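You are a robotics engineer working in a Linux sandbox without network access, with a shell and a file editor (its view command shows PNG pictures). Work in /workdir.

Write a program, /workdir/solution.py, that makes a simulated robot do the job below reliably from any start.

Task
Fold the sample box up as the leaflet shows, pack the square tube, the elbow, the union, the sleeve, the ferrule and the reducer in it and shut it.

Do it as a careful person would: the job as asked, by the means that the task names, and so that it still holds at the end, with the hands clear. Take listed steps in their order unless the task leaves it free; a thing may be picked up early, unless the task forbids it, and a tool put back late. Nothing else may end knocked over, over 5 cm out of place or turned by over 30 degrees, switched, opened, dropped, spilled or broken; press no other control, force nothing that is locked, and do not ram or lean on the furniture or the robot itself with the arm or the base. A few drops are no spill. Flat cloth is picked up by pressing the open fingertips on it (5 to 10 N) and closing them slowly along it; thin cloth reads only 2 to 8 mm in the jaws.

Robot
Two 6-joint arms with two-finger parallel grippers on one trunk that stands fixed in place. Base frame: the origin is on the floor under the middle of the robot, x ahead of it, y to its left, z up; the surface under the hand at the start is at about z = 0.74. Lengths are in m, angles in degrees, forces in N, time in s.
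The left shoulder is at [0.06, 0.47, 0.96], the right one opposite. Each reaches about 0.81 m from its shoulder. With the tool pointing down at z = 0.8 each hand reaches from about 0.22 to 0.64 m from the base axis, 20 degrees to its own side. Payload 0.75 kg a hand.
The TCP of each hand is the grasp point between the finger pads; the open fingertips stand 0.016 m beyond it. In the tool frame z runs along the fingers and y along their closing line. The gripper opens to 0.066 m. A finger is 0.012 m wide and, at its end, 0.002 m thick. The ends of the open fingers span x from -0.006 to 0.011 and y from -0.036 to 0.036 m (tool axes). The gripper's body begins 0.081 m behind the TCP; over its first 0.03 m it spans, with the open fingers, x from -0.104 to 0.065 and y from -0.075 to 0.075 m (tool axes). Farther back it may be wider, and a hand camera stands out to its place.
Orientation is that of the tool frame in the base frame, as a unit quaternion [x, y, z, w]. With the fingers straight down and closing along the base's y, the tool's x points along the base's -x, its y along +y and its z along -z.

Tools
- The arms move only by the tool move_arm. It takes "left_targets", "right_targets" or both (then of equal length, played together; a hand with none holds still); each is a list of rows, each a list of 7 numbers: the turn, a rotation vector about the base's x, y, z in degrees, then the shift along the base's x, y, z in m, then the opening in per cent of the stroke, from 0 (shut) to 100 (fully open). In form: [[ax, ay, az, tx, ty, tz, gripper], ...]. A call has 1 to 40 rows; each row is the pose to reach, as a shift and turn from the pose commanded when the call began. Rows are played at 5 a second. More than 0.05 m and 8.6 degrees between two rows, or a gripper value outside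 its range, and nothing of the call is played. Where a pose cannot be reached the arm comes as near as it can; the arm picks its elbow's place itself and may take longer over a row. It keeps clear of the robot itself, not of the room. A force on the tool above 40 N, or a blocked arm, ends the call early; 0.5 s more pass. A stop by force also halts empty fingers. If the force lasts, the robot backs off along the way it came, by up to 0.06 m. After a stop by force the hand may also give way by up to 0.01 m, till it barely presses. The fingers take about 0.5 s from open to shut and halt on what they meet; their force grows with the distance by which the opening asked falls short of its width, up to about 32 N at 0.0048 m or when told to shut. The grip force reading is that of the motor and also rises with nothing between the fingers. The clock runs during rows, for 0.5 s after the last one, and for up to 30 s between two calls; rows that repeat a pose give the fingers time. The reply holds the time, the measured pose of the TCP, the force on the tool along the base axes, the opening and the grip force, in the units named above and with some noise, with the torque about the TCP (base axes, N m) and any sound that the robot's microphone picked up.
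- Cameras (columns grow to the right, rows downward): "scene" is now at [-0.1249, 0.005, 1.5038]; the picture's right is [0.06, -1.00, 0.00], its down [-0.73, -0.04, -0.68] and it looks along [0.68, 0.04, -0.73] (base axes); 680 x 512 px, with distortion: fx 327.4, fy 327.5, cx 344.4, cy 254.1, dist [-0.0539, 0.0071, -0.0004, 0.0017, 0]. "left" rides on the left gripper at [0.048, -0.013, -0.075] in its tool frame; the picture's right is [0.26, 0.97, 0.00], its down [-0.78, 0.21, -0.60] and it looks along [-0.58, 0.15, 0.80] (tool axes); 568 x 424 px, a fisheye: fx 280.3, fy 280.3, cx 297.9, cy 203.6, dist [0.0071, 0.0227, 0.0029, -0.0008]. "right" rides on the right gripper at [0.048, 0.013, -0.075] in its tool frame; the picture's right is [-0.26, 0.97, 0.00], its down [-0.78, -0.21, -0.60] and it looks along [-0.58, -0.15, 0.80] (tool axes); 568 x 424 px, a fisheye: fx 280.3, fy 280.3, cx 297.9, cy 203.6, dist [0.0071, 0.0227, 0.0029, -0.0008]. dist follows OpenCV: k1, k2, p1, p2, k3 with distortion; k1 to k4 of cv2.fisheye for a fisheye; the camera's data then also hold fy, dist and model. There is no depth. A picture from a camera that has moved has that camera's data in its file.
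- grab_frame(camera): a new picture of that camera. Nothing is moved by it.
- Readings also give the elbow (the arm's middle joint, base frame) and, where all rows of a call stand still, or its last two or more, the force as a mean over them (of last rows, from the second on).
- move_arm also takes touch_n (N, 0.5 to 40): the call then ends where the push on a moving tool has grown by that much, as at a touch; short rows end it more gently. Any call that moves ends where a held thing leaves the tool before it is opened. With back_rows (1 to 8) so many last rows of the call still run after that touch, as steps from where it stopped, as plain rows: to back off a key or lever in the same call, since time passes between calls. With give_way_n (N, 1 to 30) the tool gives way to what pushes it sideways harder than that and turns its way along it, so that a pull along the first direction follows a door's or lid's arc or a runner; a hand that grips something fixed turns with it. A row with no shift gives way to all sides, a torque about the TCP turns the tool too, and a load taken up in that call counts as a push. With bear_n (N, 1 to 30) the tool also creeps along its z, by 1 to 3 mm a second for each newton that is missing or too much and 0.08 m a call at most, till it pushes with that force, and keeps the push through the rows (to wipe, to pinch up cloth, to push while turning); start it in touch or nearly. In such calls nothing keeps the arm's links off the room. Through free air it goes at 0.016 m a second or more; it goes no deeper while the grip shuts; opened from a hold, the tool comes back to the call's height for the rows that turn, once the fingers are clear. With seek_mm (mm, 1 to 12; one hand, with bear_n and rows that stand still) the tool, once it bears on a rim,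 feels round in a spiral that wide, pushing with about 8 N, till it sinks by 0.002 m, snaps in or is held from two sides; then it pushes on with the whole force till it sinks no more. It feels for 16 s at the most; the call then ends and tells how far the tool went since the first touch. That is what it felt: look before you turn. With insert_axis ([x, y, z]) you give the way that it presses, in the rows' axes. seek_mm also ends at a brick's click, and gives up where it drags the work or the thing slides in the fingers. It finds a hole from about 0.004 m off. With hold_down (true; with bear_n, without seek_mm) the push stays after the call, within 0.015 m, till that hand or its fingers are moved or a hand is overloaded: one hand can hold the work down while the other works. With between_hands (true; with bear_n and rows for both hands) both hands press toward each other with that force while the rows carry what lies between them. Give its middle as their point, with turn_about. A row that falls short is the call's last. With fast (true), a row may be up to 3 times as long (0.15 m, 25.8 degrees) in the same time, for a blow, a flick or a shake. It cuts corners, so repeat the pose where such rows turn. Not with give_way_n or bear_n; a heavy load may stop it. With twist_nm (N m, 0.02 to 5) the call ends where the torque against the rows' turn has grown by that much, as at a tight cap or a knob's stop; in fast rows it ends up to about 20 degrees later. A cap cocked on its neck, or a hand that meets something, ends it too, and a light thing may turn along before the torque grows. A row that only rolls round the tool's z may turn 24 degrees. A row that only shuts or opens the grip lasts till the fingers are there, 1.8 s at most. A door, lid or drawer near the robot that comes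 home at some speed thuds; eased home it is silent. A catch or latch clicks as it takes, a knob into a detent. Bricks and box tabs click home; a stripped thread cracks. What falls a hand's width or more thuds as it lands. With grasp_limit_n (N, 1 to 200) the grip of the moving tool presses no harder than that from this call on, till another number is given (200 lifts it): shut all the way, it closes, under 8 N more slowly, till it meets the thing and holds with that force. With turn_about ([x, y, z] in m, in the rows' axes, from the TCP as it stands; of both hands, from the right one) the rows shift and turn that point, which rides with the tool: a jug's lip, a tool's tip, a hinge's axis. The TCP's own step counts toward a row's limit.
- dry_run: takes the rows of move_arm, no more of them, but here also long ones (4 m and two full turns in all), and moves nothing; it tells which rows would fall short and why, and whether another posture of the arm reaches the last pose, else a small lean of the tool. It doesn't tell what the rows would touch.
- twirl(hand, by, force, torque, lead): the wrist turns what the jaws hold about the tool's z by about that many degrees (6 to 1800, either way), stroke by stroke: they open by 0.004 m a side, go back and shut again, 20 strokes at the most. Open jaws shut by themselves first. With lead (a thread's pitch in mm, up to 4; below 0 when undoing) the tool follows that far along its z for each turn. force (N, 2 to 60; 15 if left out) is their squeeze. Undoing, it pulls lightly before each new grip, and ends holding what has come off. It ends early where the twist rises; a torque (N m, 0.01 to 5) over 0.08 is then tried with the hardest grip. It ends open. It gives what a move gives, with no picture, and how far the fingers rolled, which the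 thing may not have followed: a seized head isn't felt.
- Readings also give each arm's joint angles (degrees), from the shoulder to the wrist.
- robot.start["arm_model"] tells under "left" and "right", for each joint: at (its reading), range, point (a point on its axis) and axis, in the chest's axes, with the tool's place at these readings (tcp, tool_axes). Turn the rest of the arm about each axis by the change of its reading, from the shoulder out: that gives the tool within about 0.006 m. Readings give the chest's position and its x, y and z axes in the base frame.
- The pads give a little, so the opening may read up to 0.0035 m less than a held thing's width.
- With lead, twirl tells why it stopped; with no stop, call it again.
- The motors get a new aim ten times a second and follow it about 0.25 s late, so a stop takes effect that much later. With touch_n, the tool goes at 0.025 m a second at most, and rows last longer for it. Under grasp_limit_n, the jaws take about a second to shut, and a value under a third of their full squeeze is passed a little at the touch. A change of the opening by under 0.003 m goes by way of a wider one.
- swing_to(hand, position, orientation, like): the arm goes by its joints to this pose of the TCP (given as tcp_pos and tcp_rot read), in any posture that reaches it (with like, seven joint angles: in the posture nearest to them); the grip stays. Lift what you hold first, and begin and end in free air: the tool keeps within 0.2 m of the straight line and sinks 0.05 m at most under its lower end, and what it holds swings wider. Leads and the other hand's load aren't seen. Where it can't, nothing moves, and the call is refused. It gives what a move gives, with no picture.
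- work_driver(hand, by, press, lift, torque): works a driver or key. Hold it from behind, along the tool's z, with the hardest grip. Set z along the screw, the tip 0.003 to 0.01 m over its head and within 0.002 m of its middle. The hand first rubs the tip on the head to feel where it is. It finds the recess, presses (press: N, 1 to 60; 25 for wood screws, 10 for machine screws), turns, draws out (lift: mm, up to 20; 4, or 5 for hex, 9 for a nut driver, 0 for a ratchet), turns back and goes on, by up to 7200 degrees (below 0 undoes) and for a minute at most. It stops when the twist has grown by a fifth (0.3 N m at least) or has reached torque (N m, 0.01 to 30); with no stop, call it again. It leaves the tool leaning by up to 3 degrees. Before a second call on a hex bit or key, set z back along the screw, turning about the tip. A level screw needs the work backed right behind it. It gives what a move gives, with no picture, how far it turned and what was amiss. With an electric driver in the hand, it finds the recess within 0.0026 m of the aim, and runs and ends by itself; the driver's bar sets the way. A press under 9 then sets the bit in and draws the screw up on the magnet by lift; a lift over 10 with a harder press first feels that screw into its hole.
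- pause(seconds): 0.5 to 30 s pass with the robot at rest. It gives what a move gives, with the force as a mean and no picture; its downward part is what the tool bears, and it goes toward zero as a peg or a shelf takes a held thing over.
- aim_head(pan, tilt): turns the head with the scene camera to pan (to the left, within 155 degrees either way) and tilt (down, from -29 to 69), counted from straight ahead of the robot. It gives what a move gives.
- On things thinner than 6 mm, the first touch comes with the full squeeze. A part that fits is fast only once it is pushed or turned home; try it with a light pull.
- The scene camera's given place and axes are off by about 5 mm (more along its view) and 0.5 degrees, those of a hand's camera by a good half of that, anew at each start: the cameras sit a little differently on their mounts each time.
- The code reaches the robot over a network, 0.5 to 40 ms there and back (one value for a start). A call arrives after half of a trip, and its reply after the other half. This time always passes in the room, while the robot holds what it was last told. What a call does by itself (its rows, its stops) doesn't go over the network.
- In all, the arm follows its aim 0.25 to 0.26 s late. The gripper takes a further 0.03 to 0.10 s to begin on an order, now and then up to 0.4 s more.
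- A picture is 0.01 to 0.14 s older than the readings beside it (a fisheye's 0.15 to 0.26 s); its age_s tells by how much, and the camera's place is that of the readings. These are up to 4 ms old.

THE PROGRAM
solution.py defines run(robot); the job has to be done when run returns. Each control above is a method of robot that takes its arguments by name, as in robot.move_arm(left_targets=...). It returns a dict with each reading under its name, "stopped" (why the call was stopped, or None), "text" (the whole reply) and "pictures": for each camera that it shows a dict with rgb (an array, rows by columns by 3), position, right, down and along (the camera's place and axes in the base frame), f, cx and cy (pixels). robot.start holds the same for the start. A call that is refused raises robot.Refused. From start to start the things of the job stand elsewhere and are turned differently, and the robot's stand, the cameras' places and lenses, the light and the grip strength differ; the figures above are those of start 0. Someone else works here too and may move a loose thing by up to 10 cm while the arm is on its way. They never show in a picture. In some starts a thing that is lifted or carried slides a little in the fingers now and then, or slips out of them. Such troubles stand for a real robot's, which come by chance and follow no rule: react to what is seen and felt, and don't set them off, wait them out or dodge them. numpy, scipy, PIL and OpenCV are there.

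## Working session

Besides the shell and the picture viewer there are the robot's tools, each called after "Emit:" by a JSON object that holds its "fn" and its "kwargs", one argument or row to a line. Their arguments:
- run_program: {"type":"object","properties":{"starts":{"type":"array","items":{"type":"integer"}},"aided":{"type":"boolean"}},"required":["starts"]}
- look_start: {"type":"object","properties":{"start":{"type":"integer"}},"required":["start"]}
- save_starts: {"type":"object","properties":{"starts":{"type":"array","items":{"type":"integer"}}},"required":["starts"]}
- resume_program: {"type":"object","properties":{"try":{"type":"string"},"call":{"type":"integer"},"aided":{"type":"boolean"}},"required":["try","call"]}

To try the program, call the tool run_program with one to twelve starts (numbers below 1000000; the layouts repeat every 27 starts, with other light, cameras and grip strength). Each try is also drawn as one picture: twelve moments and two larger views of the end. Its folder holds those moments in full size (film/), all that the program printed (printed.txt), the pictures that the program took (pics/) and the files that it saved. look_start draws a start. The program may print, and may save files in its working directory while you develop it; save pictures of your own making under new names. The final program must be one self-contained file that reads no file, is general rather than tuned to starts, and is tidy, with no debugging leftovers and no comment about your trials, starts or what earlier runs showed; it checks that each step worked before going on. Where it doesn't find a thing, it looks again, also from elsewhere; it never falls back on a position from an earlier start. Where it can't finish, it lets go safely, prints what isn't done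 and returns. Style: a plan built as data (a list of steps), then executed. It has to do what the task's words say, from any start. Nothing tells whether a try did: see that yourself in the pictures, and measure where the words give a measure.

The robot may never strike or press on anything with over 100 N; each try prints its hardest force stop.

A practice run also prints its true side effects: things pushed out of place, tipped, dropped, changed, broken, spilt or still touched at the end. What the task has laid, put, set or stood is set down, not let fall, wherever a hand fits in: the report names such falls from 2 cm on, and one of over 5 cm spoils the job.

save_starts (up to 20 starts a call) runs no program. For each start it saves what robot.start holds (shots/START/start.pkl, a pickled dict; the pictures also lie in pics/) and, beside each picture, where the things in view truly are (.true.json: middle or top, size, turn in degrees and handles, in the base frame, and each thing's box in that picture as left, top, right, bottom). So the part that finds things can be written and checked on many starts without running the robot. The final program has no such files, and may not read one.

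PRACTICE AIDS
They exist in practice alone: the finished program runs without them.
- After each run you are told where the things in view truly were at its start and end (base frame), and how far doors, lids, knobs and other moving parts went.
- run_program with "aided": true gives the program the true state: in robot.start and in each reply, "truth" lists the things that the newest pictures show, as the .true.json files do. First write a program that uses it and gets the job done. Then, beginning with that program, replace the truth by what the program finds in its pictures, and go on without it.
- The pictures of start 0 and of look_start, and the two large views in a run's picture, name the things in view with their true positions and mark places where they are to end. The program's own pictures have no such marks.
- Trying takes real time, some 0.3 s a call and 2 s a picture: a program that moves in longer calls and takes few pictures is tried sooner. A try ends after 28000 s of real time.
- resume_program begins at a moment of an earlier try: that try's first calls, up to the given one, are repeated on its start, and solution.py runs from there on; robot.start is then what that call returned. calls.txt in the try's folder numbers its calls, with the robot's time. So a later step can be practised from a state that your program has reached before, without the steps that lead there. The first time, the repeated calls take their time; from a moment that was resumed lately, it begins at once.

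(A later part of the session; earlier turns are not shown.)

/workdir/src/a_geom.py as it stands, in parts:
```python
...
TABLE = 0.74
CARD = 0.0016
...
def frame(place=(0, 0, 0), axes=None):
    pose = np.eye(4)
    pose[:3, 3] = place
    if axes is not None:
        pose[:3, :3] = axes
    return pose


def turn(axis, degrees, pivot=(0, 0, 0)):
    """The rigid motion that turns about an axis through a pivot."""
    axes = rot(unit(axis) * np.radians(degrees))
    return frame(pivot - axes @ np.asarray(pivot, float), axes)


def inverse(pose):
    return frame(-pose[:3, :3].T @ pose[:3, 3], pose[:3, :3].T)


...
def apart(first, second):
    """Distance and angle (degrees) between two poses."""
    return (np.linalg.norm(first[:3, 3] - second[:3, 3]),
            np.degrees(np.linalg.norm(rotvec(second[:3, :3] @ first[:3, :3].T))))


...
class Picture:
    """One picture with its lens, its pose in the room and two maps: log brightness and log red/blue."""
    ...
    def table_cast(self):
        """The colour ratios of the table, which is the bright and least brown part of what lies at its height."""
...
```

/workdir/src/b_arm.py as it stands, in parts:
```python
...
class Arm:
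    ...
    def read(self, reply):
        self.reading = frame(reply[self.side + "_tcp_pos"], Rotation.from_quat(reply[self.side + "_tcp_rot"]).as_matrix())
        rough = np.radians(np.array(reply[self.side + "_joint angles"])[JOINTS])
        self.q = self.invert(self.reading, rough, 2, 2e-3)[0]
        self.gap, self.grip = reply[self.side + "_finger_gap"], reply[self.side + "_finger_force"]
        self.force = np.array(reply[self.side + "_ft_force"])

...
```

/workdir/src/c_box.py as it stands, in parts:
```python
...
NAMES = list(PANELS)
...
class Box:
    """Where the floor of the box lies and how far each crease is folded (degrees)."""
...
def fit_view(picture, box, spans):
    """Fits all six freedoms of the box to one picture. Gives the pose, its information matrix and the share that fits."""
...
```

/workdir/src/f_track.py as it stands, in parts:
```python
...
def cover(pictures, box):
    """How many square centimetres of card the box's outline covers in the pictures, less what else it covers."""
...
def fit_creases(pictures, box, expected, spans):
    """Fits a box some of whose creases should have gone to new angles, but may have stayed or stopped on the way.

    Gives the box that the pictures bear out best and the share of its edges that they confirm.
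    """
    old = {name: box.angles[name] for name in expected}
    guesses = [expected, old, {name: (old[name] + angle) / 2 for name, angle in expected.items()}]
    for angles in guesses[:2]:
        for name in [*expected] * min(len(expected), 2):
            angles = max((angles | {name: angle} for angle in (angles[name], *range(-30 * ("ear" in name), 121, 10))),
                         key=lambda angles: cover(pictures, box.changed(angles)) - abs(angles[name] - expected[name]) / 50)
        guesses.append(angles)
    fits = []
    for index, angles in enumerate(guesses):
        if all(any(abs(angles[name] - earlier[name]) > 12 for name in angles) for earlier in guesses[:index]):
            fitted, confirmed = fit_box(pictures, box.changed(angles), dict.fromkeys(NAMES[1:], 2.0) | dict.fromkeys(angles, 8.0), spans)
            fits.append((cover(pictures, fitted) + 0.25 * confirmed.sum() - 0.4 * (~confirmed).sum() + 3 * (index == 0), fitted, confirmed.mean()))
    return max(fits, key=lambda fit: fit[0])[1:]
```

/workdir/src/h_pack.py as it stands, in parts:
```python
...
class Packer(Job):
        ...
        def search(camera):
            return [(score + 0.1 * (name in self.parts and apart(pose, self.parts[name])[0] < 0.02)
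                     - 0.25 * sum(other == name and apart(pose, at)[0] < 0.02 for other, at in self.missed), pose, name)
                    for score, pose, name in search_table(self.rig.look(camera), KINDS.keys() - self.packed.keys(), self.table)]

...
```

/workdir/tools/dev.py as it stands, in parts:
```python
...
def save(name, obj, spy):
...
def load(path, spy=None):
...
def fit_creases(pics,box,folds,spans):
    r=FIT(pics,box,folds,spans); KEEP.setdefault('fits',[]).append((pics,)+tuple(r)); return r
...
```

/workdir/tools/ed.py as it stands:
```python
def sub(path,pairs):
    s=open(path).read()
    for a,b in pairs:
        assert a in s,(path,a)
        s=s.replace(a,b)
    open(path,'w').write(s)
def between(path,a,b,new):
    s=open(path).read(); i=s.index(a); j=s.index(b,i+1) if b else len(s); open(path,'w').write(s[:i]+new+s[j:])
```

View /tmp/a.png

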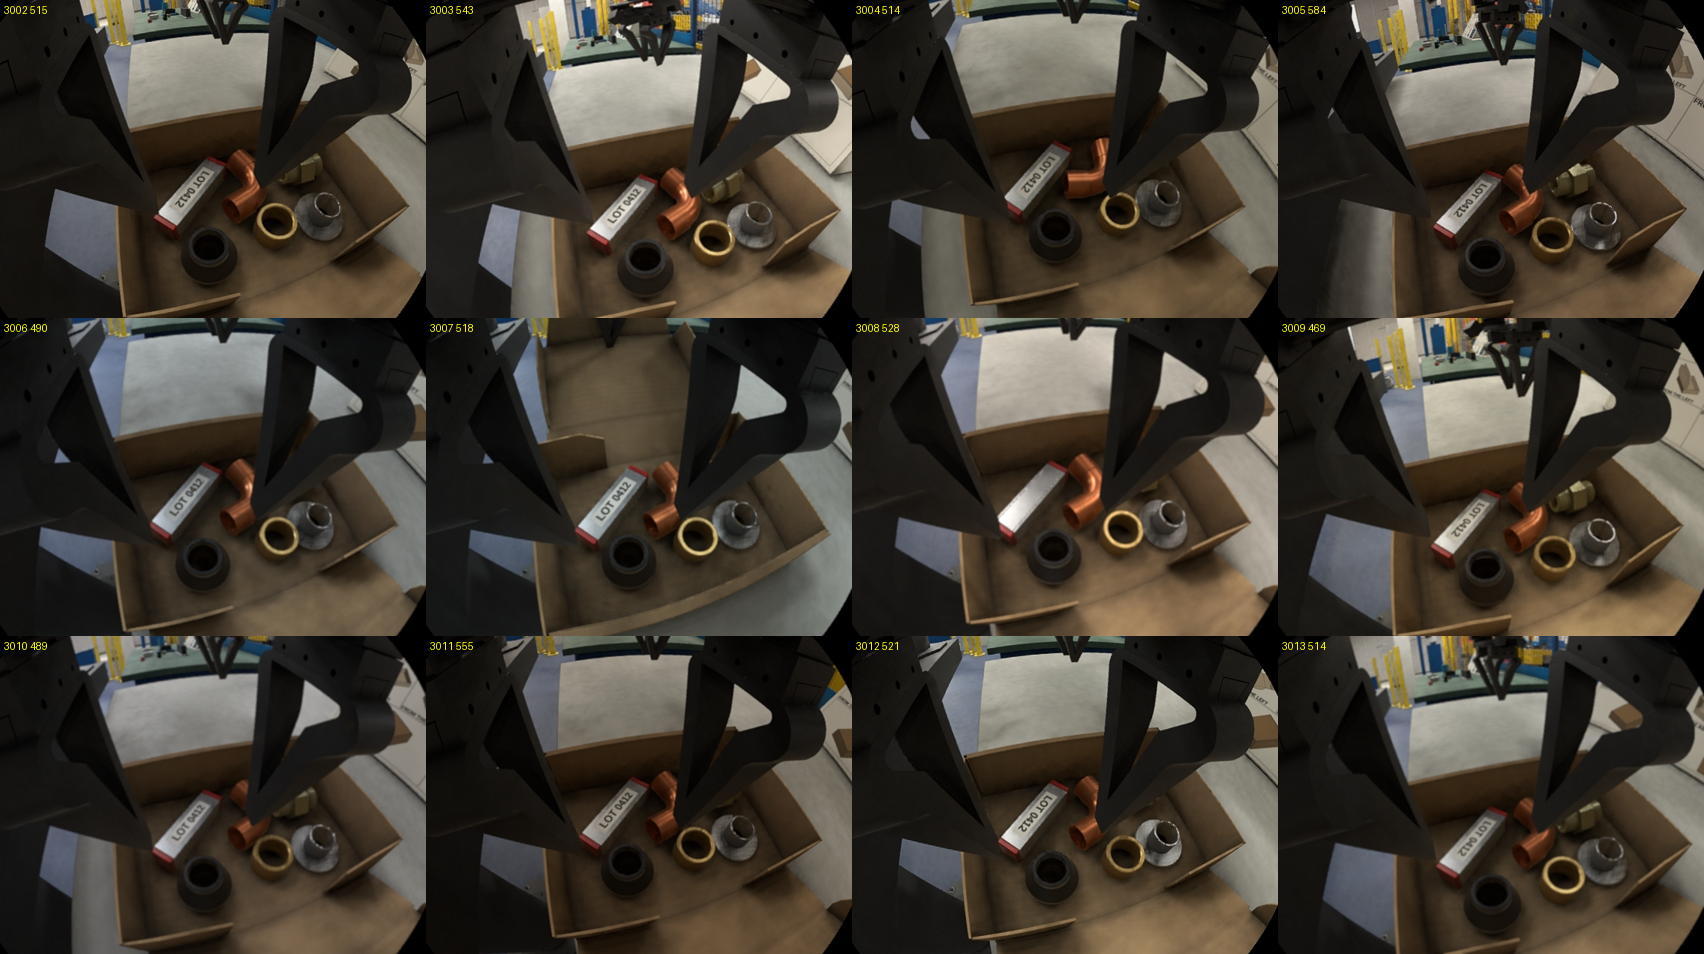

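View /tmp/b.png

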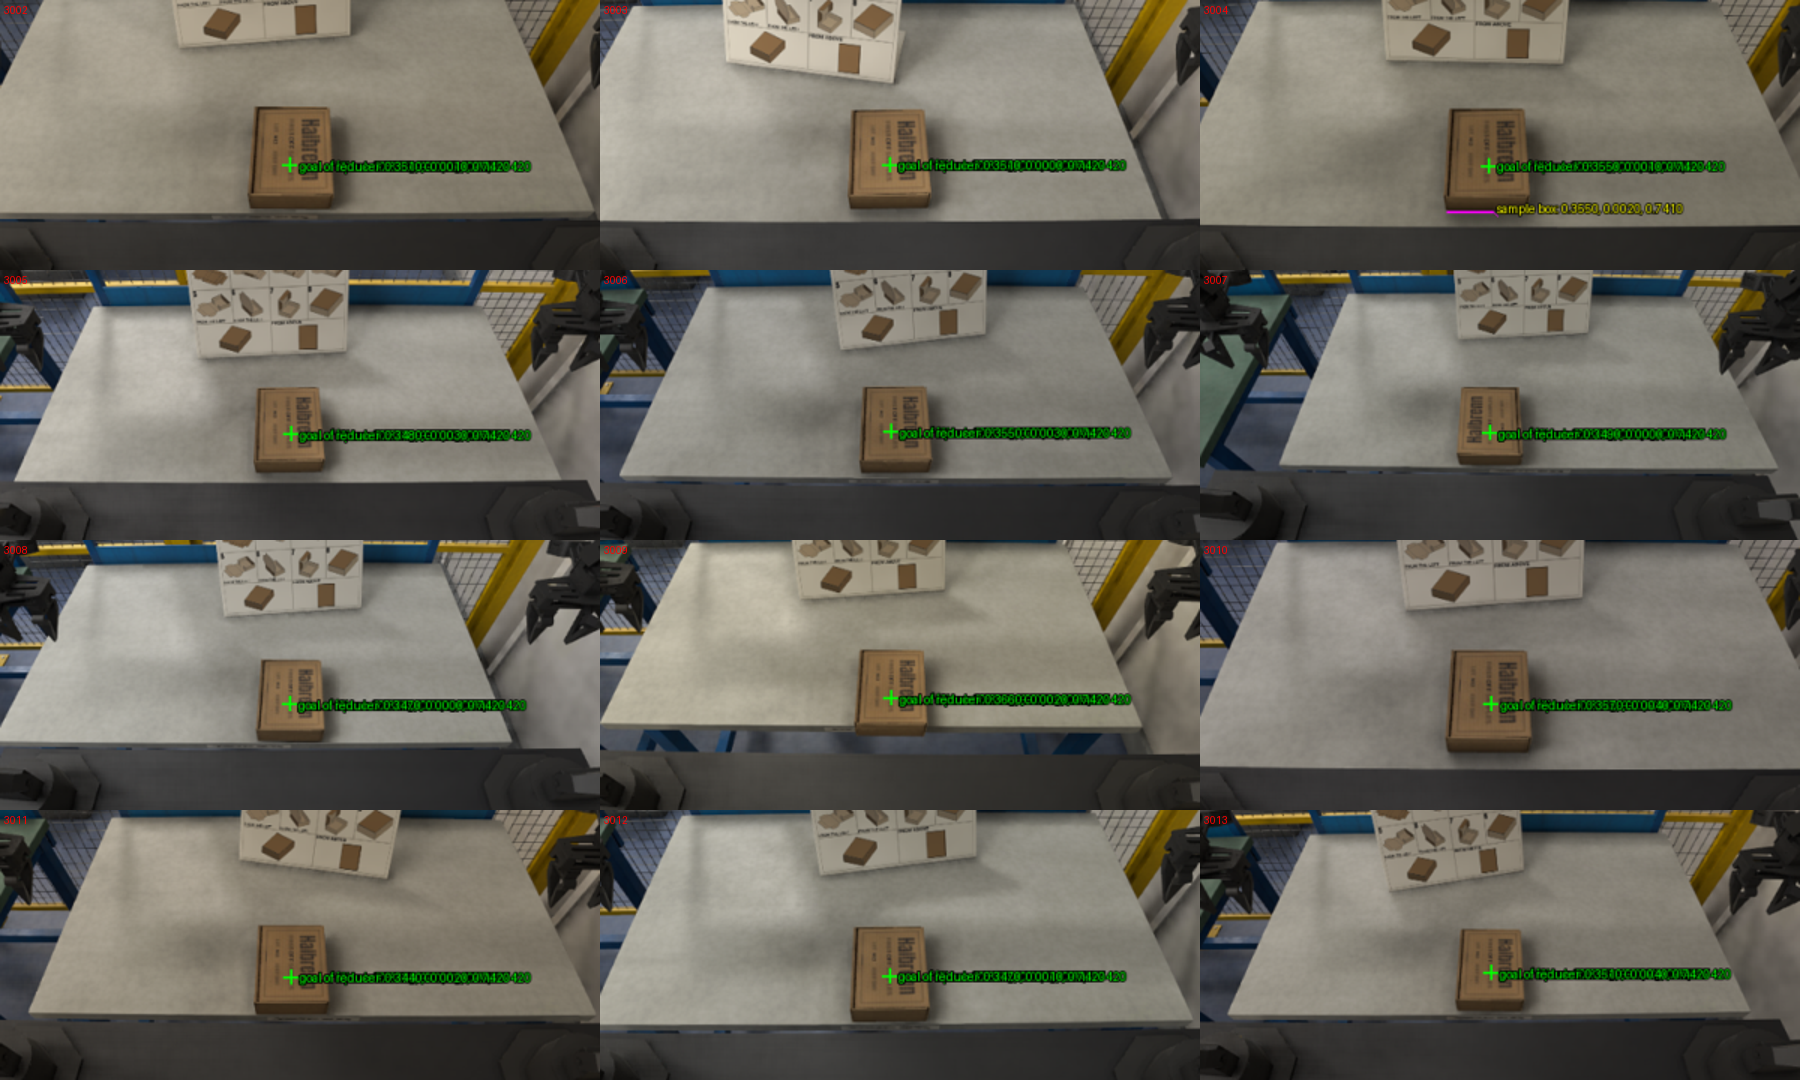

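```bash
cd /workdir; python3 - <<'E'
import glob,re,numpy as np
from PIL import Image,ImageDraw
n=lambda p:int(re.search(r'(\d+)_\w+\.png',p)[1])
def lone(s):
    P=sorted(glob.glob(f'runs/100_start{s}/pics/*.png')); sc={n(p) for p in P if 'scene' in p}
    return [p for p in P if 'scene' not in p and not ({n(p)-1,n(p)-2}&sc)],sorted(sc)
def tile(p,t):
    a=Image.open(p).convert('RGB'); a=(a if 'scene' in p else a.rotate(180)).resize((426,318)); ImageDraw.Draw(a).text((4,4),f'{t} {n(p)}',fill='yellow'); return np.array(a)
A=[tile(lone(s)[0][-3],s) for s in (3004,3006,3007,3008,3011,3012)]
Image.fromarray(np.vstack([np.hstack(A[:3]),np.hstack(A[3:])])).save('/tmp/a.png')
for s in (3008,3013,3011,3002): 
    l,sc=lone(s); print(s,[(n(p),p.split('_')[-1][0]) for p in l][10:],sc[:12],sc[-8:])
E
sed -n 26,60p runs/100_start3013/calls.txt | tr '\n' ';'; echo; tail -42 runs/100_start3002/calls.txt | tr '\n' ';'
```

```text
3008 [(21, 'r'), (23, 'l'), (24, 'r'), (26, 'l'), (27, 'r'), (36, 'r'), (45, 'r'), (47, 'r'), (57, 'r'), (467, 'l'), (469, 'l'), (477, 'l'), (479, 'l'), (487, 'l'), (489, 'l'), (497, 'l'), (499, 'r'), (509, 'r'), (511, 'r'), (519, 'r'), (521, 'r'), (528, 'r')] [0, 4, 30, 33, 62, 69, 95, 102, 108, 142, 148, 160] [413, 419, 430, 439, 443, 454, 458, 543]
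3013 [(21, 'r'), (23, 'l'), (24, 'r'), (26, 'l'), (27, 'r'), (36, 'l'), (50, 'l'), (59, 'l'), (61, 'r'), (71, 'r'), (454, 'l'), (456, 'l'), (464, 'l'), (466, 'l'), (473, 'l'), (475, 'l'), (483, 'l'), (485, 'r'), (495, 'r'), (497, 'r'), (505, 'r'), (507, 'r'), (514, 'r')] [0, 4, 30, 33, 42, 47, 76, 112, 119, 125, 158, 164] [397, 409, 415, 421, 432, 441, 445, 528]
3011 [(21, 'r'), (23, 'l'), (24, 'r'), (26, 'l'), (27, 'r'), (36, 'r'), (45, 'r'), (47, 'l'), (58, 'l'), (67, 'l'), (70, 'l'), (79, 'l'), (505, 'l'), (507, 'l'), (515, 'l'), (517, 'l'), (524, 'l'), (526, 'r'), (537, 'r'), (539, 'r'), (546, 'r'), (548, 'r'), (555, 'r')] [0, 4, 30, 33, 50, 55, 84, 90, 124, 131, 137, 170] [448, 460, 466, 472, 483, 492, 496, 570]
3002 [(21, 'r'), (23, 'l'), (24, 'r'), (26, 'l'), (27, 'r'), (36, 'l'), (45, 'l'), (47, 'l'), (56, 'l'), (59, 'r'), (68, 'r'), (70, 'r'), (79, 'r'), (464, 'l'), (466, 'l'), (474, 'l'), (476, 'l'), (483, 'l'), (485, 'r'), (496, 'r'), (498, 'r'), (505, 'r'), (507, 'r'), (515, 'r')] [0, 4, 30, 33, 84, 91, 134, 141, 147, 180, 186, 198] [425, 431, 442, 451, 455, 528, 532, 547]
26 29.8 s move_arm;27 29.8 s grab_frame;28 36.7 s move_arm;29 36.7 s grab_frame;30 46.9 s move_arm;31 46.9 s grab_frame;32 49.5 s move_arm;33 51.4 s move_arm;34 52.9 s move_arm;35 56.8 s move_arm;36 56.8 s grab_frame;37 56.8 s grab_frame;38 56.8 s grab_frame;39 63.9 s move_arm;40 63.9 s grab_frame;41 72.0 s move_arm;42 72.0 s grab_frame;43 74.6 s move_arm;44 76.7 s move_arm;45 79.7 s move_arm;46 82.1 s move_arm;47 83.8 s move_arm;48 85.7 s move_arm;49 85.7 s grab_frame;50 90.3 s move_arm;51 90.3 s grab_frame;52 92.8 s move_arm;53 94.7 s move_arm;54 98.1 s move_arm;55 100.4 s move_arm;56 102.2 s move_arm;57 104.1 s move_arm;58 104.1 s grab_frame;59 108.6 s move_arm;60 109.7 s move_arm;
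468 907.7 s move_arm;469 909.6 s move_arm;470 916.7 s move_arm;471 919.0 s move_arm;472 921.0 s move_arm;473 922.9 s move_arm;474 922.9 s grab_frame;475 928.2 s move_arm;476 929.7 s move_arm;477 935.1 s move_arm;478 941.3 s move_arm;479 944.6 s move_arm;480 947.8 s move_arm;481 950.1 s move_arm;482 952.5 s move_arm;483 955.0 s move_arm;484 957.5 s move_arm;485 959.6 s move_arm;486 964.9 s move_arm;487 964.9 s grab_frame;488 964.9 s grab_frame;489 965.0 s grab_frame;490 967.8 s move_arm;491 967.8 s grab_frame;492 967.9 s grab_frame;493 967.9 s grab_frame;494 972.1 s move_arm;495 973.6 s move_arm;496 977.6 s move_arm;497 981.6 s move_arm;498 984.9 s move_arm;499 987.8 s move_arm;500 990.2 s move_arm;501 992.7 s move_arm;502 995.3 s move_arm;503 997.8 s move_arm;504 999.9 s move_arm;505 1005.1 s move_arm;506 1005.1 s grab_frame;507 1005.2 s grab_frame;508 1005.2 s grab_frame;509 1012.9 s move_arm;
```

View /tmp/a.png

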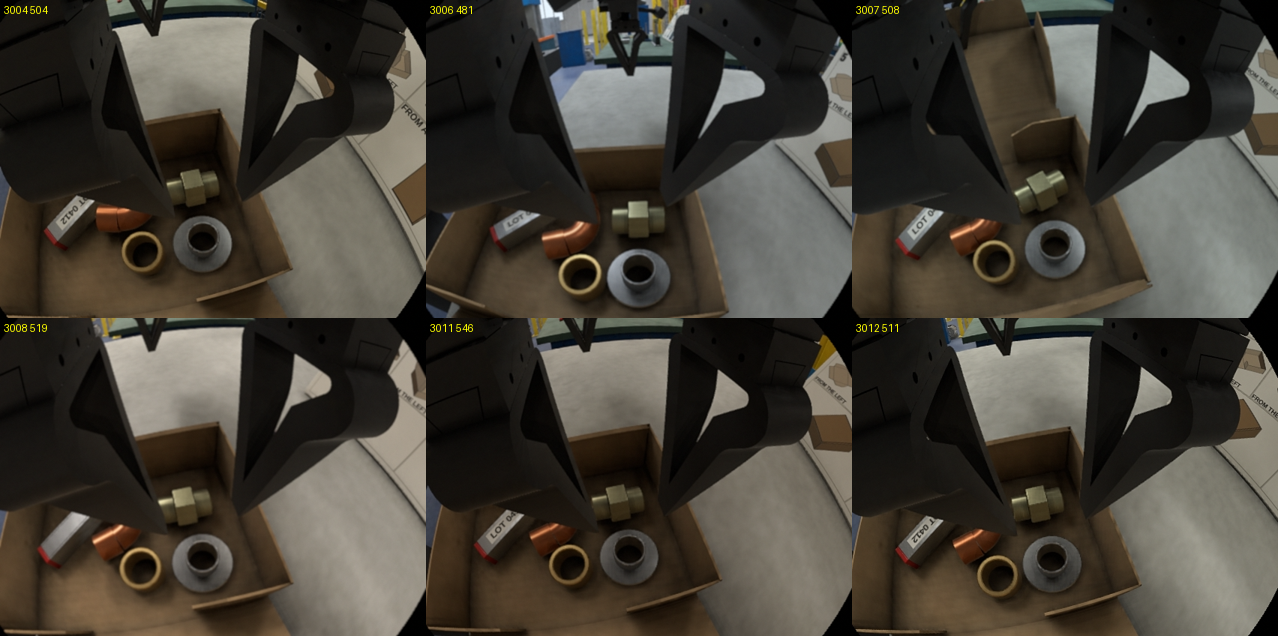

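```bash
cd /workdir; python3 - <<'E'
import glob,re,numpy as np
from PIL import Image,ImageDraw
def tile(s,k):
    p=glob.glob(f'runs/100_start{s}/pics/{k:03d}_*.png')[0]
    a=Image.open(p).convert('RGB'); a=(a.crop((120,130,560,458)) if 'scene' in p else a.rotate(180)).resize((426,318)); ImageDraw.Draw(a).text((4,4),f'{s} {k}',fill='yellow'); return np.array(a)
import os
print(sorted(os.path.basename(p) for p in glob.glob('runs/100_start3008/pics/4[3-7]*.png')))
R=[[(3013,33),(3013,36),(3013,47),(3013,50)],[(3008,443),(3008,446),(3008,458),(3008,461)],[(3002,528),(3002,529),(3002,530),(3002,548)]]
def t(s,k):
    for j in (0,1,-1,2,-2):
        if glob.glob(f'runs/100_start{s}/pics/{k+j:03d}_*.png'): return tile(s,k+j)
Image.fromarray(np.vstack([np.hstack([t(*x) for x in r]) for r in R])).save('/tmp/a.png')
E
grep -n "" runs/100_start3008/calls.txt | sed -n 418,445p | cut -d: -f2 | tr '\n' ';'
```

```text
['430_scene.png', '431_left.png', '432_right.png', '439_scene.png', '440_left.png', '441_right.png', '443_scene.png', '445_left.png', '454_scene.png', '455_left.png', '456_right.png', '458_scene.png', '460_left.png', '467_left.png', '469_left.png', '477_left.png', '479_left.png']
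418 804.4 s grab_frame;419 804.4 s grab_frame;420 811.1 s move_arm;421 811.1 s grab_frame;422 820.8 s move_arm;423 820.9 s grab_frame;424 823.5 s move_arm;425 825.3 s move_arm;426 829.6 s move_arm;427 831.9 s move_arm;428 833.5 s move_arm;429 835.4 s move_arm;430 835.5 s grab_frame;431 839.6 s move_arm;432 839.6 s grab_frame;433 842.3 s move_arm;434 844.3 s move_arm;435 852.1 s move_arm;436 854.5 s move_arm;437 856.7 s move_arm;438 858.6 s move_arm;439 858.7 s grab_frame;440 867.2 s move_arm;441 867.3 s grab_frame;442 869.9 s move_arm;443 871.9 s move_arm;444 880.7 s move_arm;445 881.6 s move_arm;
```

View /tmp/a.png

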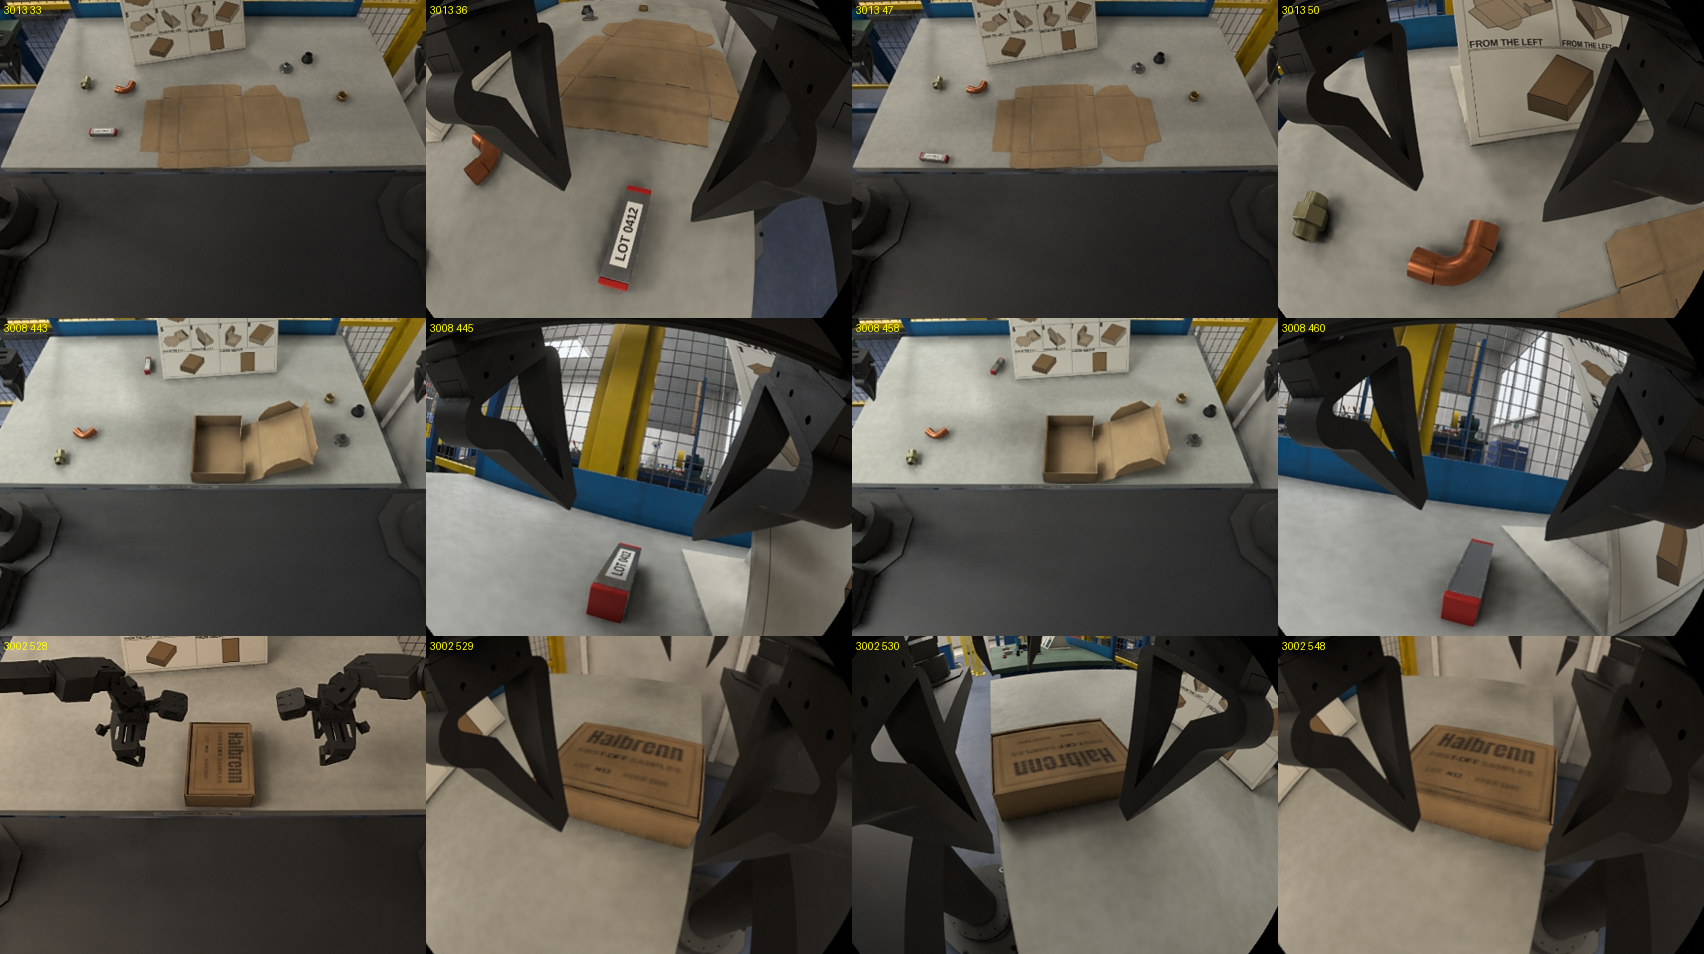

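```bash
cd /workdir; python3 - <<'E'
import re,glob
S=[]
for f in sorted(glob.glob('runs/0[7-9]*/log.txt')):
    for l in open(f):
        if l.startswith('23 '):
            for m in re.finditer(r'\[(\d+) (\S+).*?back (-?\d+)/?(\d*) lid (-?\d+)/?(\d*) flap (-?\d+)/?(\d*)',l):
                S.append((int(m[3])+int(m[5]),m[2],m[3],m[4],m[5],m[6],m[7],m[8],f.split('/')[1],m[1]))
S.sort(); print(len(S)); print(*S[:7],sep='\n'); print(*S[-5:],sep='\n')
import collections; print(sorted(collections.Counter(s[0] for s in S).items()))
E
grep -h "could not be slid" runs/0[89]*/printed.txt runs/100*/printed.txt | sort | uniq -c; grep -n "" runs/100_start3005/calls.txt | tail -1
```

```text
60
(59, '0.90', '40', '', '19', '17', '46', '46', '089_start24', '607')
(59, '0.90', '41', '', '18', '17', '46', '46', '089_start24', '641')
(59, '0.90', '41', '', '18', '17', '47', '46', '089_start24', '603')
(60, '0.88', '42', '', '18', '17', '44', '44', '089_start24', '588')
(60, '0.89', '42', '', '18', '17', '45', '46', '089_start24', '622')
(64, '0.86', '32', '', '32', '17', '40', '46', '089_start24', '626')
(178, '0.78', '90', '88', '88', '93', '82', '87', '099_start2009', '513')
(179, '0.87', '92', '88', '87', '93', '76', '86', '093_start109', '516')
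(179, '0.87', '92', '88', '87', '93', '76', '87', '093_start23', '560')
(179, '0.87', '95', '88', '84', '93', '87', '86', '089_start18', '458')
(179, '0.87', '95', '88', '84', '94', '83', '86', '093_start112', '531')
(180, '0.83', '92', '88', '88', '93', '76', '86', '089_start16', '481')
[(59, 3), (60, 2), (64, 1), (178, 13), (179, 40), (180, 1)]
      2 stand the near wing up: the box could not be slid into place
559:559 1070.3 s move_arm
```

```bash
cd /workdir; grep -n "class Picture" -A62 src/*.py | cut -d- -f3- | cut -c1-170; grep -n "def fit_view" -A18 src/*.py | cut -d- -f3-| cut -c1-170; ls runs/100_start3002/pics | head -14; cat runs/100_start3002/pics/528_scene.json | head -c 600
```

```text
src/a_geom.py:95:class Picture:
    """One picture with its lens, its pose in the room and two maps: log brightness and log red/blue."""

    def __init__(self, data):
        self.rgb = np.asarray(data["rgb"])[..., :3]
        axes = Rotation.from_matrix(np.column_stack([data["right"], data["down"], data["along"]])).as_matrix()
        self.pose = frame(data["position"], axes)
        self.focal = np.array([data["f"], data.get("fy", data["f"])], float)
        self.centre = np.array([data["cx"], data["cy"]], float)
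        self.dist = np.array(data.get("dist", np.zeros(5)), float)
        self.fisheye = data.get("model") == "fisheye"
        values = self.rgb.astype(np.float32) + 4
        self.warmth = gaussian_filter(np.log(values[..., 0] / values[..., 2]), 0.8)
        self.light = gaussian_filter(np.log(values.mean(2)), 0.7)
        self.hidden, self.cast = np.zeros(self.light.shape, np.float32), (0.0, 0.0)

    def table_cast(self):
        """The colour ratios of the table, which is the bright and least brown part of what lies at its height."""
        pixels = self.project(np.stack(np.broadcast_arrays(np.arange(0.3, 0.68, 0.008)[:, None], np.arange(-0.52, 0.52, 0.008), TABLE), -1))
        light, warmth = self.sample(self.light, pixels), self.sample(self.warmth, pixels)
        if (light > 0).sum() < 100:
            raise Trouble("the table is not in view")
        lit = light > np.percentile(light[light > 0], 90) - 0.5
        table = pixels[lit & (warmth < np.percentile(warmth[lit], 15) + 0.12)]
        return [np.median(self.sample(layer, table)) for layer in self.ratios]

    @cached_property
    def ratios(self):
        logs = np.log(gaussian_filter(self.rgb.astype(np.float32) + 4, (0.7, 0.7, 0)))
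        return logs[..., 0] - logs[..., 1], logs[..., 1] - logs[..., 2]

    @cached_property
    def colours(self):
        """Log red/green and log green/blue, both against the table's, and log brightness."""
        return [layer - cast for layer, cast in zip(self.ratios, self.cast)] + [self.light]

    @cached_property
    def brown(self):
        """Up to 1 where the picture shows card, down to -1 where it shows something else, 0 where the robot hides it."""
        return np.clip((self.colours[0] + self.colours[1] - 0.23) / 0.12, -1, 1) * (1 - self.hidden)

    def lens(self, local):
        """Pixels of points given in the camera's frame."""
        k = self.dist
        if self.fisheye:
            radius = np.hypot(local[..., 0], local[..., 1]) + 1e-12
            angle = np.minimum(np.arctan2(radius, local[..., 2]), 1.7)
            a2 = angle * angle
            scale = angle * (1 + a2 * (k[0] + a2 * (k[1] + a2 * (k[2] + a2 * k[3])))) / radius
            return local[..., :2] * scale[..., None] * self.focal + self.centre
        depth = np.maximum(local[..., 2], 1e-3)
        x, y = local[..., 0] / depth, local[..., 1] / depth
        r2 = np.minimum(x * x + y * y, 3.0)
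        gain = 1 + r2 * (k[0] + r2 * (k[1] + r2 * k[4]))
        bent = np.stack([x * gain + 2 * k[2] * x * y + k[3] * (r2 + 2 * x * x),
                         y * gain + k[2] * (r2 + 2 * y * y) + 2 * k[3] * x * y], -1)
        return bent * self.focal + self.centre

    def project(self, points):
        return self.lens(apply(inverse(self.pose), points))

    def rays(self, pixels):
        pixels = np.asarray(pixels, float).reshape(-1, 1, 2)
src/c_box.py:185:def fit_view(picture, box, spans):
    """Fits all six freedoms of the box to one picture. Gives the pose, its information matrix and the share that fits."""
    box = Box(box.pose, box.angles)
    information, share = np.zeros((6, 6)), 0.0
    for span in spans:
        match = match_edges(picture, box, span)
        if len(match[0]) < 40:
            return box.pose, information, 0.0
        for _ in range(4):
            misfit, slopes = edge_equations(picture, box, match, [])
            weight = match[4] / (1 + (misfit / (0.2 * span + 0.1)) ** 2)
            information = slopes.T @ (slopes * weight[:, None])
            steady = np.diag([300] * 3 + [3e4] * 3) * span / 10
            box.pose = shifted(box.pose, np.linalg.solve(information + steady, slopes.T @ (weight * misfit)))
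        share = ((np.abs(misfit) < 1.5) & (match[4] > 0)).mean()
    return box.pose, information, share


def find_box(picture, box, yaws):
000_left.json
000_left.png
000_right.json
000_right.png
000_scene.json
000_scene.png
004_scene.json
004_scene.png
006_left.json
006_left.png
007_right.json
007_right.png
010_left.json
010_left.png
{"position": [-0.133, -0.0001, 1.4927], "right": [-0.0017, -1.0, 0.0], "down": [-0.8198, 0.0014, -0.5726], "along": [0.5726, -0.001, -0.8198], "f": 384.4, "cx": 344.4, "cy": 254.1, "fy": 384.4, "dist": [-0.0539, 0.0071, -0.0004, 0.0017, 0], "model": "radial", "age_s": 0.031}
```

```bash
cd /workdir; cat > /tmp/r1.py <<'E'
exec(open('/workdir/tools/lib.py').read())
d='/workdir/runs/100_start3002/pics/'
def look(k,cam,casts={}):
    j=json.load(open(f'{d}{k:03d}_{cam}.json')); j['rgb']=np.array(Image.open(f'{d}{k:03d}_{cam}.png').convert('RGB')); p=Picture(j)
    dark = p.light < np.percentile(p.light, 90) - 0.95
    dark &= p.warmth < np.median(p.warmth[dark]) + 0.3
    if cam not in casts: casts[cam]=p.table_cast()
    p.cast=casts[cam]; p.hidden = cv2.dilate(cv2.morphologyEx(dark.astype(np.float32), cv2.MORPH_OPEN, np.ones((4, 4))), np.ones((5, 5)))
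    return p
look(4,'scene'); look(6,'left'); look(7,'right')
shut={n:90 for n in NAMES[1:]}|{'back':88,'lid':93,'flap':86}
T=frame((.351,0,TABLE+CARD/2))@turn(Z,179); box=Box(T,shut)
rng=np.random.default_rng(0); sets=[]
for k in (528,532,547):
    pics=[]
    for i,cam in enumerate(('scene','left','right')):
        p=look(k+i,cam); P0=p.pose.copy(); best=None
        for t in range(25 if i else 3):
            p.pose=P0@turn(rng.normal(size=3),rng.uniform(0,5) if i else .3)
            pose,_,share=fit_view(p,box,(20,14,10,6,3,2) if i else (6,4,3,2))
            q=T@inverse(pose)@p.pose
            if apart(q,P0)[0]<.035 and (best is None or share>best[0]): best=share,q
        p.pose=best[1]; print(k+i,cam,round(best[0],2),np.round(apart(best[1],P0),3),p.cast); pics.append(p)
    sets.append([dict(pose=p.pose,k=k+i,cam=c) for i,(p,c) in enumerate(zip(pics,('scene','left','right')))])
    if k==528: Image.fromarray(np.hstack([cv2.resize(np.uint8((p.brown+1)*127)[::-1 if p.fisheye else 1,::-1 if p.fisheye else 1],(568,424)) for p in pics])).save('/tmp/a.png')
pickle.dump(sets,open('/tmp/sets.pkl','wb'))
E
timeout 500 python3 /tmp/r1.py; grep -n "^NAMES" src/*.py
```

```text
src/c_box.py:41:NAMES = list(PANELS)Traceback (most recent call last):
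  File "/tmp/r1.py", line 23, in <module>
    p.pose=best[1]; print(k+i,cam,round(best[0],2),np.round(apart(best[1],P0),3),p.cast); pics.append(p)
           ~~~~^^^
TypeError: 'NoneType' object is not subscriptable
```

View /tmp/a.png

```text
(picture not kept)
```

```bash
cd /workdir; python3 - <<'E'
exec(open('tools/ed.py').read())
sub('/tmp/r1.py',[("q=T@inverse(pose)@p.pose","q=T@inverse(pose)@p.pose if i else frame((T-pose)[:3,3]*(1,1,0))@P0")])
E
cat >> /tmp/r1.py <<'E'
FB=fit_box
def fit_box(pictures,box,doubts,spans):
    f,c=FB(pictures,box,doubts,spans); g=lambda b:[round(b.angles[n]) for n in ('back','lid','flap')]
    print('   ',g(box),'->',g(f),f'cover {cover(pictures,f):.0f} ok {c.sum()} bad {(~c).sum()} score {cover(pictures,f)+.25*c.sum()-.4*(~c).sum():.0f}'); return f,c
for s in sets:
    pics=[]
    for e in s: p=look(e['k'],e['cam']); p.pose=e['pose']; pics.append(p)
    b,sh=fit_creases(pics,Box(T,shut|{'back':30,'lid':4,'flap':55}),{'back':90,'lid':90,'flap':88},(24,16,10,6,3,2)); print(s[0]['k'],round(sh,2),[round(b.angles[n]) for n in ('back','lid','flap')])
E
timeout 560 python3 /tmp/r1.py
```

```text
528 scene 0.93 [0.004 0.   ] [np.float32(0.091070056), np.float32(0.15709898)]
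529 left 0.69 [0.012 2.136] [np.float32(0.06513235), np.float32(0.13550101)]
530 right 0.77 [0.01  1.776] [np.float32(0.026686907), np.float32(0.10095091)]
532 scene 0.92 [0.005 0.   ] [np.float32(0.091070056), np.float32(0.15709898)]
533 left 0.73 [0.012 2.121] [np.float32(0.06513235), np.float32(0.13550101)]
534 right 0.71 [0.008 1.694] [np.float32(0.026686907), np.float32(0.10095091)]
547 scene 0.86 [0.009 0.   ] [np.float32(0.091070056), np.float32(0.15709898)]
548 left 0.7 [0.005 1.947] [np.float32(0.06513235), np.float32(0.13550101)]
549 right 0.92 [0.008 1.818] [np.float32(0.026686907), np.float32(0.10095091)]
    [90, 90, 88] -> [89, 89, 78] cover 879 ok 713 bad 182 score 985
    [30, 4, 55] -> [28, 3, 55] cover -288 ok 791 bad 766 score -397
    [60, 47, 72] -> [88, 8, 96] cover 293 ok 557 bad 427 score 261
528 0.8 [89, 89, 78]
    [90, 90, 88] -> [89, 90, 80] cover 880 ok 713 bad 180 score 986
    [30, 4, 55] -> [28, 2, 55] cover -306 ok 766 bad 799 score -434
    [60, 47, 72] -> [87, 10, 90] cover 291 ok 584 bad 493 score 240
532 0.8 [89, 90, 80]
    [90, 90, 88] -> [92, 88, 76] cover 895 ok 786 bad 185 score 1017
    [30, 4, 55] -> [27, 3, 55] cover -255 ok 793 bad 832 score -389
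    [60, 47, 72] -> [88, 9, 76] cover 263 ok 603 bad 434 score 240
547 0.81 [92, 88, 76]
```

```bash
cd /workdir; cat > /tmp/r2.py <<'E'
src=open('/tmp/r1.py').read(); exec(src[:src.index('rng=np')])
sets=pickle.load(open('/tmp/sets.pkl','rb')); rng=np.random.default_rng(int(sys.argv[1]))
pics=[look(e['k'],e['cam']) for e in sets[0]]
for t in range(14):
    for p,e in zip(pics,sets[0]): p.pose=e['pose']@turn(rng.normal(size=3),rng.uniform(0,.8) if p.fisheye else .1)@frame(rng.normal(size=3)*.002*p.fisheye)
    o=rng.normal(size=3)*(.005,.008,0); a=rng.normal()*1.5
    old={n:v+rng.normal()*2 for n,v in shut.items()}|{'back':30,'lid':4,'flap':55,'top':90,'inner':90}
    b,sh=fit_creases(pics,Box(frame(o)@T@turn(Z,a),old),{'back':90,'lid':90,'flap':88},(24,16,10,6,3,2))
    print((o*1000).round()[:2],round(a,1),round(sh,2),[round(b.angles[n]) for n in ('back','lid','flap')],round(b.angles['back']+b.angles['lid']),((b.pose-T)[:2,3]*1000).round())
E
(timeout 400 python3 /tmp/r2.py 1 > /tmp/r2a.txt & timeout 400 python3 /tmp/r2.py 2 > /tmp/r2b.txt; wait); cat /tmp/r2a.txt /tmp/r2b.txt
```

```text
[ 0. -2.] 1.5 0.84 [92, 88, 77] 180 [ 2. -5.]
[-6. -3.] 0.4 0.78 [90, 89, 75] 179 [ 3. -3.]
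[-1.  0.] 0.5 0.82 [89, 89, 83] 178 [ 0. -3.]
[-1. -7.] -1.4 0.81 [91, 89, 74] 180 [ 3. -2.]
[-0.  1.] 1.2 0.8 [89, 89, 87] 178 [ 0. -3.]
[ 3. -5.] -0.8 0.78 [90, 89, 86] 179 [ 1. -3.]
[-2.  3.] -0.1 0.84 [91, 88, 76] 180 [ 0. -3.]
[ 1. -5.] -0.3 0.79 [90, 90, 86] 179 [ 0. -2.]
[-1. -8.] -0.3 0.79 [91, 89, 76] 179 [ 2. -3.]
[-4. -0.] 1.8 0.78 [92, 87, 89] 180 [ 1. -3.]
[-7. -4.] 3.0 0.8 [90, 90, 86] 179 [ 2. -3.]
[-6. -9.] -1.0 0.78 [90, 113, 81] 203 [ 2. -3.]
[1. 2.] -1.0 0.84 [91, 88, 76] 180 [ 2. -3.]
[-4. -1.] 0.4 0.83 [92, 88, 77] 180 [ 0. -3.]
[4. 2.] 0.6 0.83 [89, 88, 79] 178 [ 2. -1.]
[-1. -6.] -0.3 0.83 [92, 88, 77] 180 [-0. -3.]
[-2. -6.] -1.2 0.85 [92, 88, 77] 180 [ 0. -5.]
[ 3. -4.] -0.1 0.81 [88, 89, 82] 178 [ 3. -2.]
[ 2. -7.] 0.8 0.85 [93, 87, 77] 180 [ 0. -3.]
[1. 1.] 1.1 0.84 [92, 87, 77] 180 [ 1. -4.]
[-2.  6.] 1.0 0.82 [89, 89, 82] 178 [ 1. -2.]
[-10.  -9.] 0.8 0.82 [92, 88, 76] 180 [ 5. -4.]
[ 1. -9.] -0.9 0.85 [91, 88, 76] 180 [ 1. -2.]
[ 0. -4.] 1.8 0.81 [91, 88, 84] 179 [ 2. -2.]
[-6. 14.] -1.4 0.84 [92, 88, 77] 180 [ 5. -3.]
[-5.  8.] 4.1 0.76 [89, 90, 79] 179 [ 2. -3.]
[1. 7.] -0.2 0.76 [90, 89, 87] 179 [ 1. -2.]
[-2. -4.] 2.7 0.84 [92, 88, 77] 180 [ 2. -3.]
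```

```bash
cd /workdir; python3 - <<'E'
exec(open('tools/ed.py').read())
sub('src/f_track.py',[('''            angles = max((angles | {name: angle} for angle in (angles[name], *range(-30 * ("ear" in name), 121, 10))),
''','''            possible = range(-30 * ("ear" in name), 91 if name in ("back", "lid") else 121, 10)
            angles = max((angles | {name: angle} for angle in (angles[name], *possible)),
''')])
E
(timeout 400 python3 /tmp/r2.py 1 > /tmp/r2a.txt & timeout 400 python3 /tmp/r2.py 3 > /tmp/r2b.txt; wait); cat /tmp/r2a.txt /tmp/r2b.txt | grep -o "\] [0-9]* \[" | sort | uniq -c; f=$(grep -l "could not be slid" runs/0[89]*/printed.txt); echo $f; grep -h "^13 " $(dirname $f)/log.txt | cut -c1-400
python3 - <<'E'
import glob,re,numpy as np
from PIL import Image,ImageDraw
n=lambda p:int(re.search(r'(\d+)_\w+\.png',p)[1])
P=sorted(glob.glob('runs/100_start3005/pics/*scene.png')); print([n(p) for p in P])
P=[p for p in P if 325<n(p)<470][:20]
A=[]
for p in P:
    a=Image.open(p).convert('RGB').crop((200,200,480,350)).resize((420,225)); d=ImageDraw.Draw(a); d.text((4,4),str(n(p)),fill='yellow'); d.line((0,112,420,112),fill='cyan'); d.line((210,0,210,225),fill='cyan'); A.append(np.array(a))
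while len(A)%4: A.append(A[0]*0)
Image.fromarray(np.vstack([np.hstack(A[i:i+4]) for i in range(0,len(A),4)])).save('/tmp/a.png')
E
```

```text
      5 ] 178 [
      6 ] 179 [
     16 ] 180 [
      1 ] 181 [
runs/089_start24/printed.txt
13 373 [319 0.82] [325 0.82] [331 0.82] [337 0.82] [343 0.82] [349 0.83] [355 0.83] [361 0.81] [367 0.81] [373 0.81]
13 408 [379 0.90 Lwing 3/0] [385 0.82] L L
13 437 [416 0.91 Lwing 7/6] L [437 0.89 Lwing 92/92]
[0, 4, 30, 33, 95, 101, 134, 141, 147, 178, 184, 196, 207, 220, 231, 245, 257, 268, 273, 306, 312, 360, 366, 372, 378, 384, 390, 396, 402, 408, 414, 420, 426, 432, 455, 461, 477, 489, 495, 501, 512, 521, 525, 598]
```

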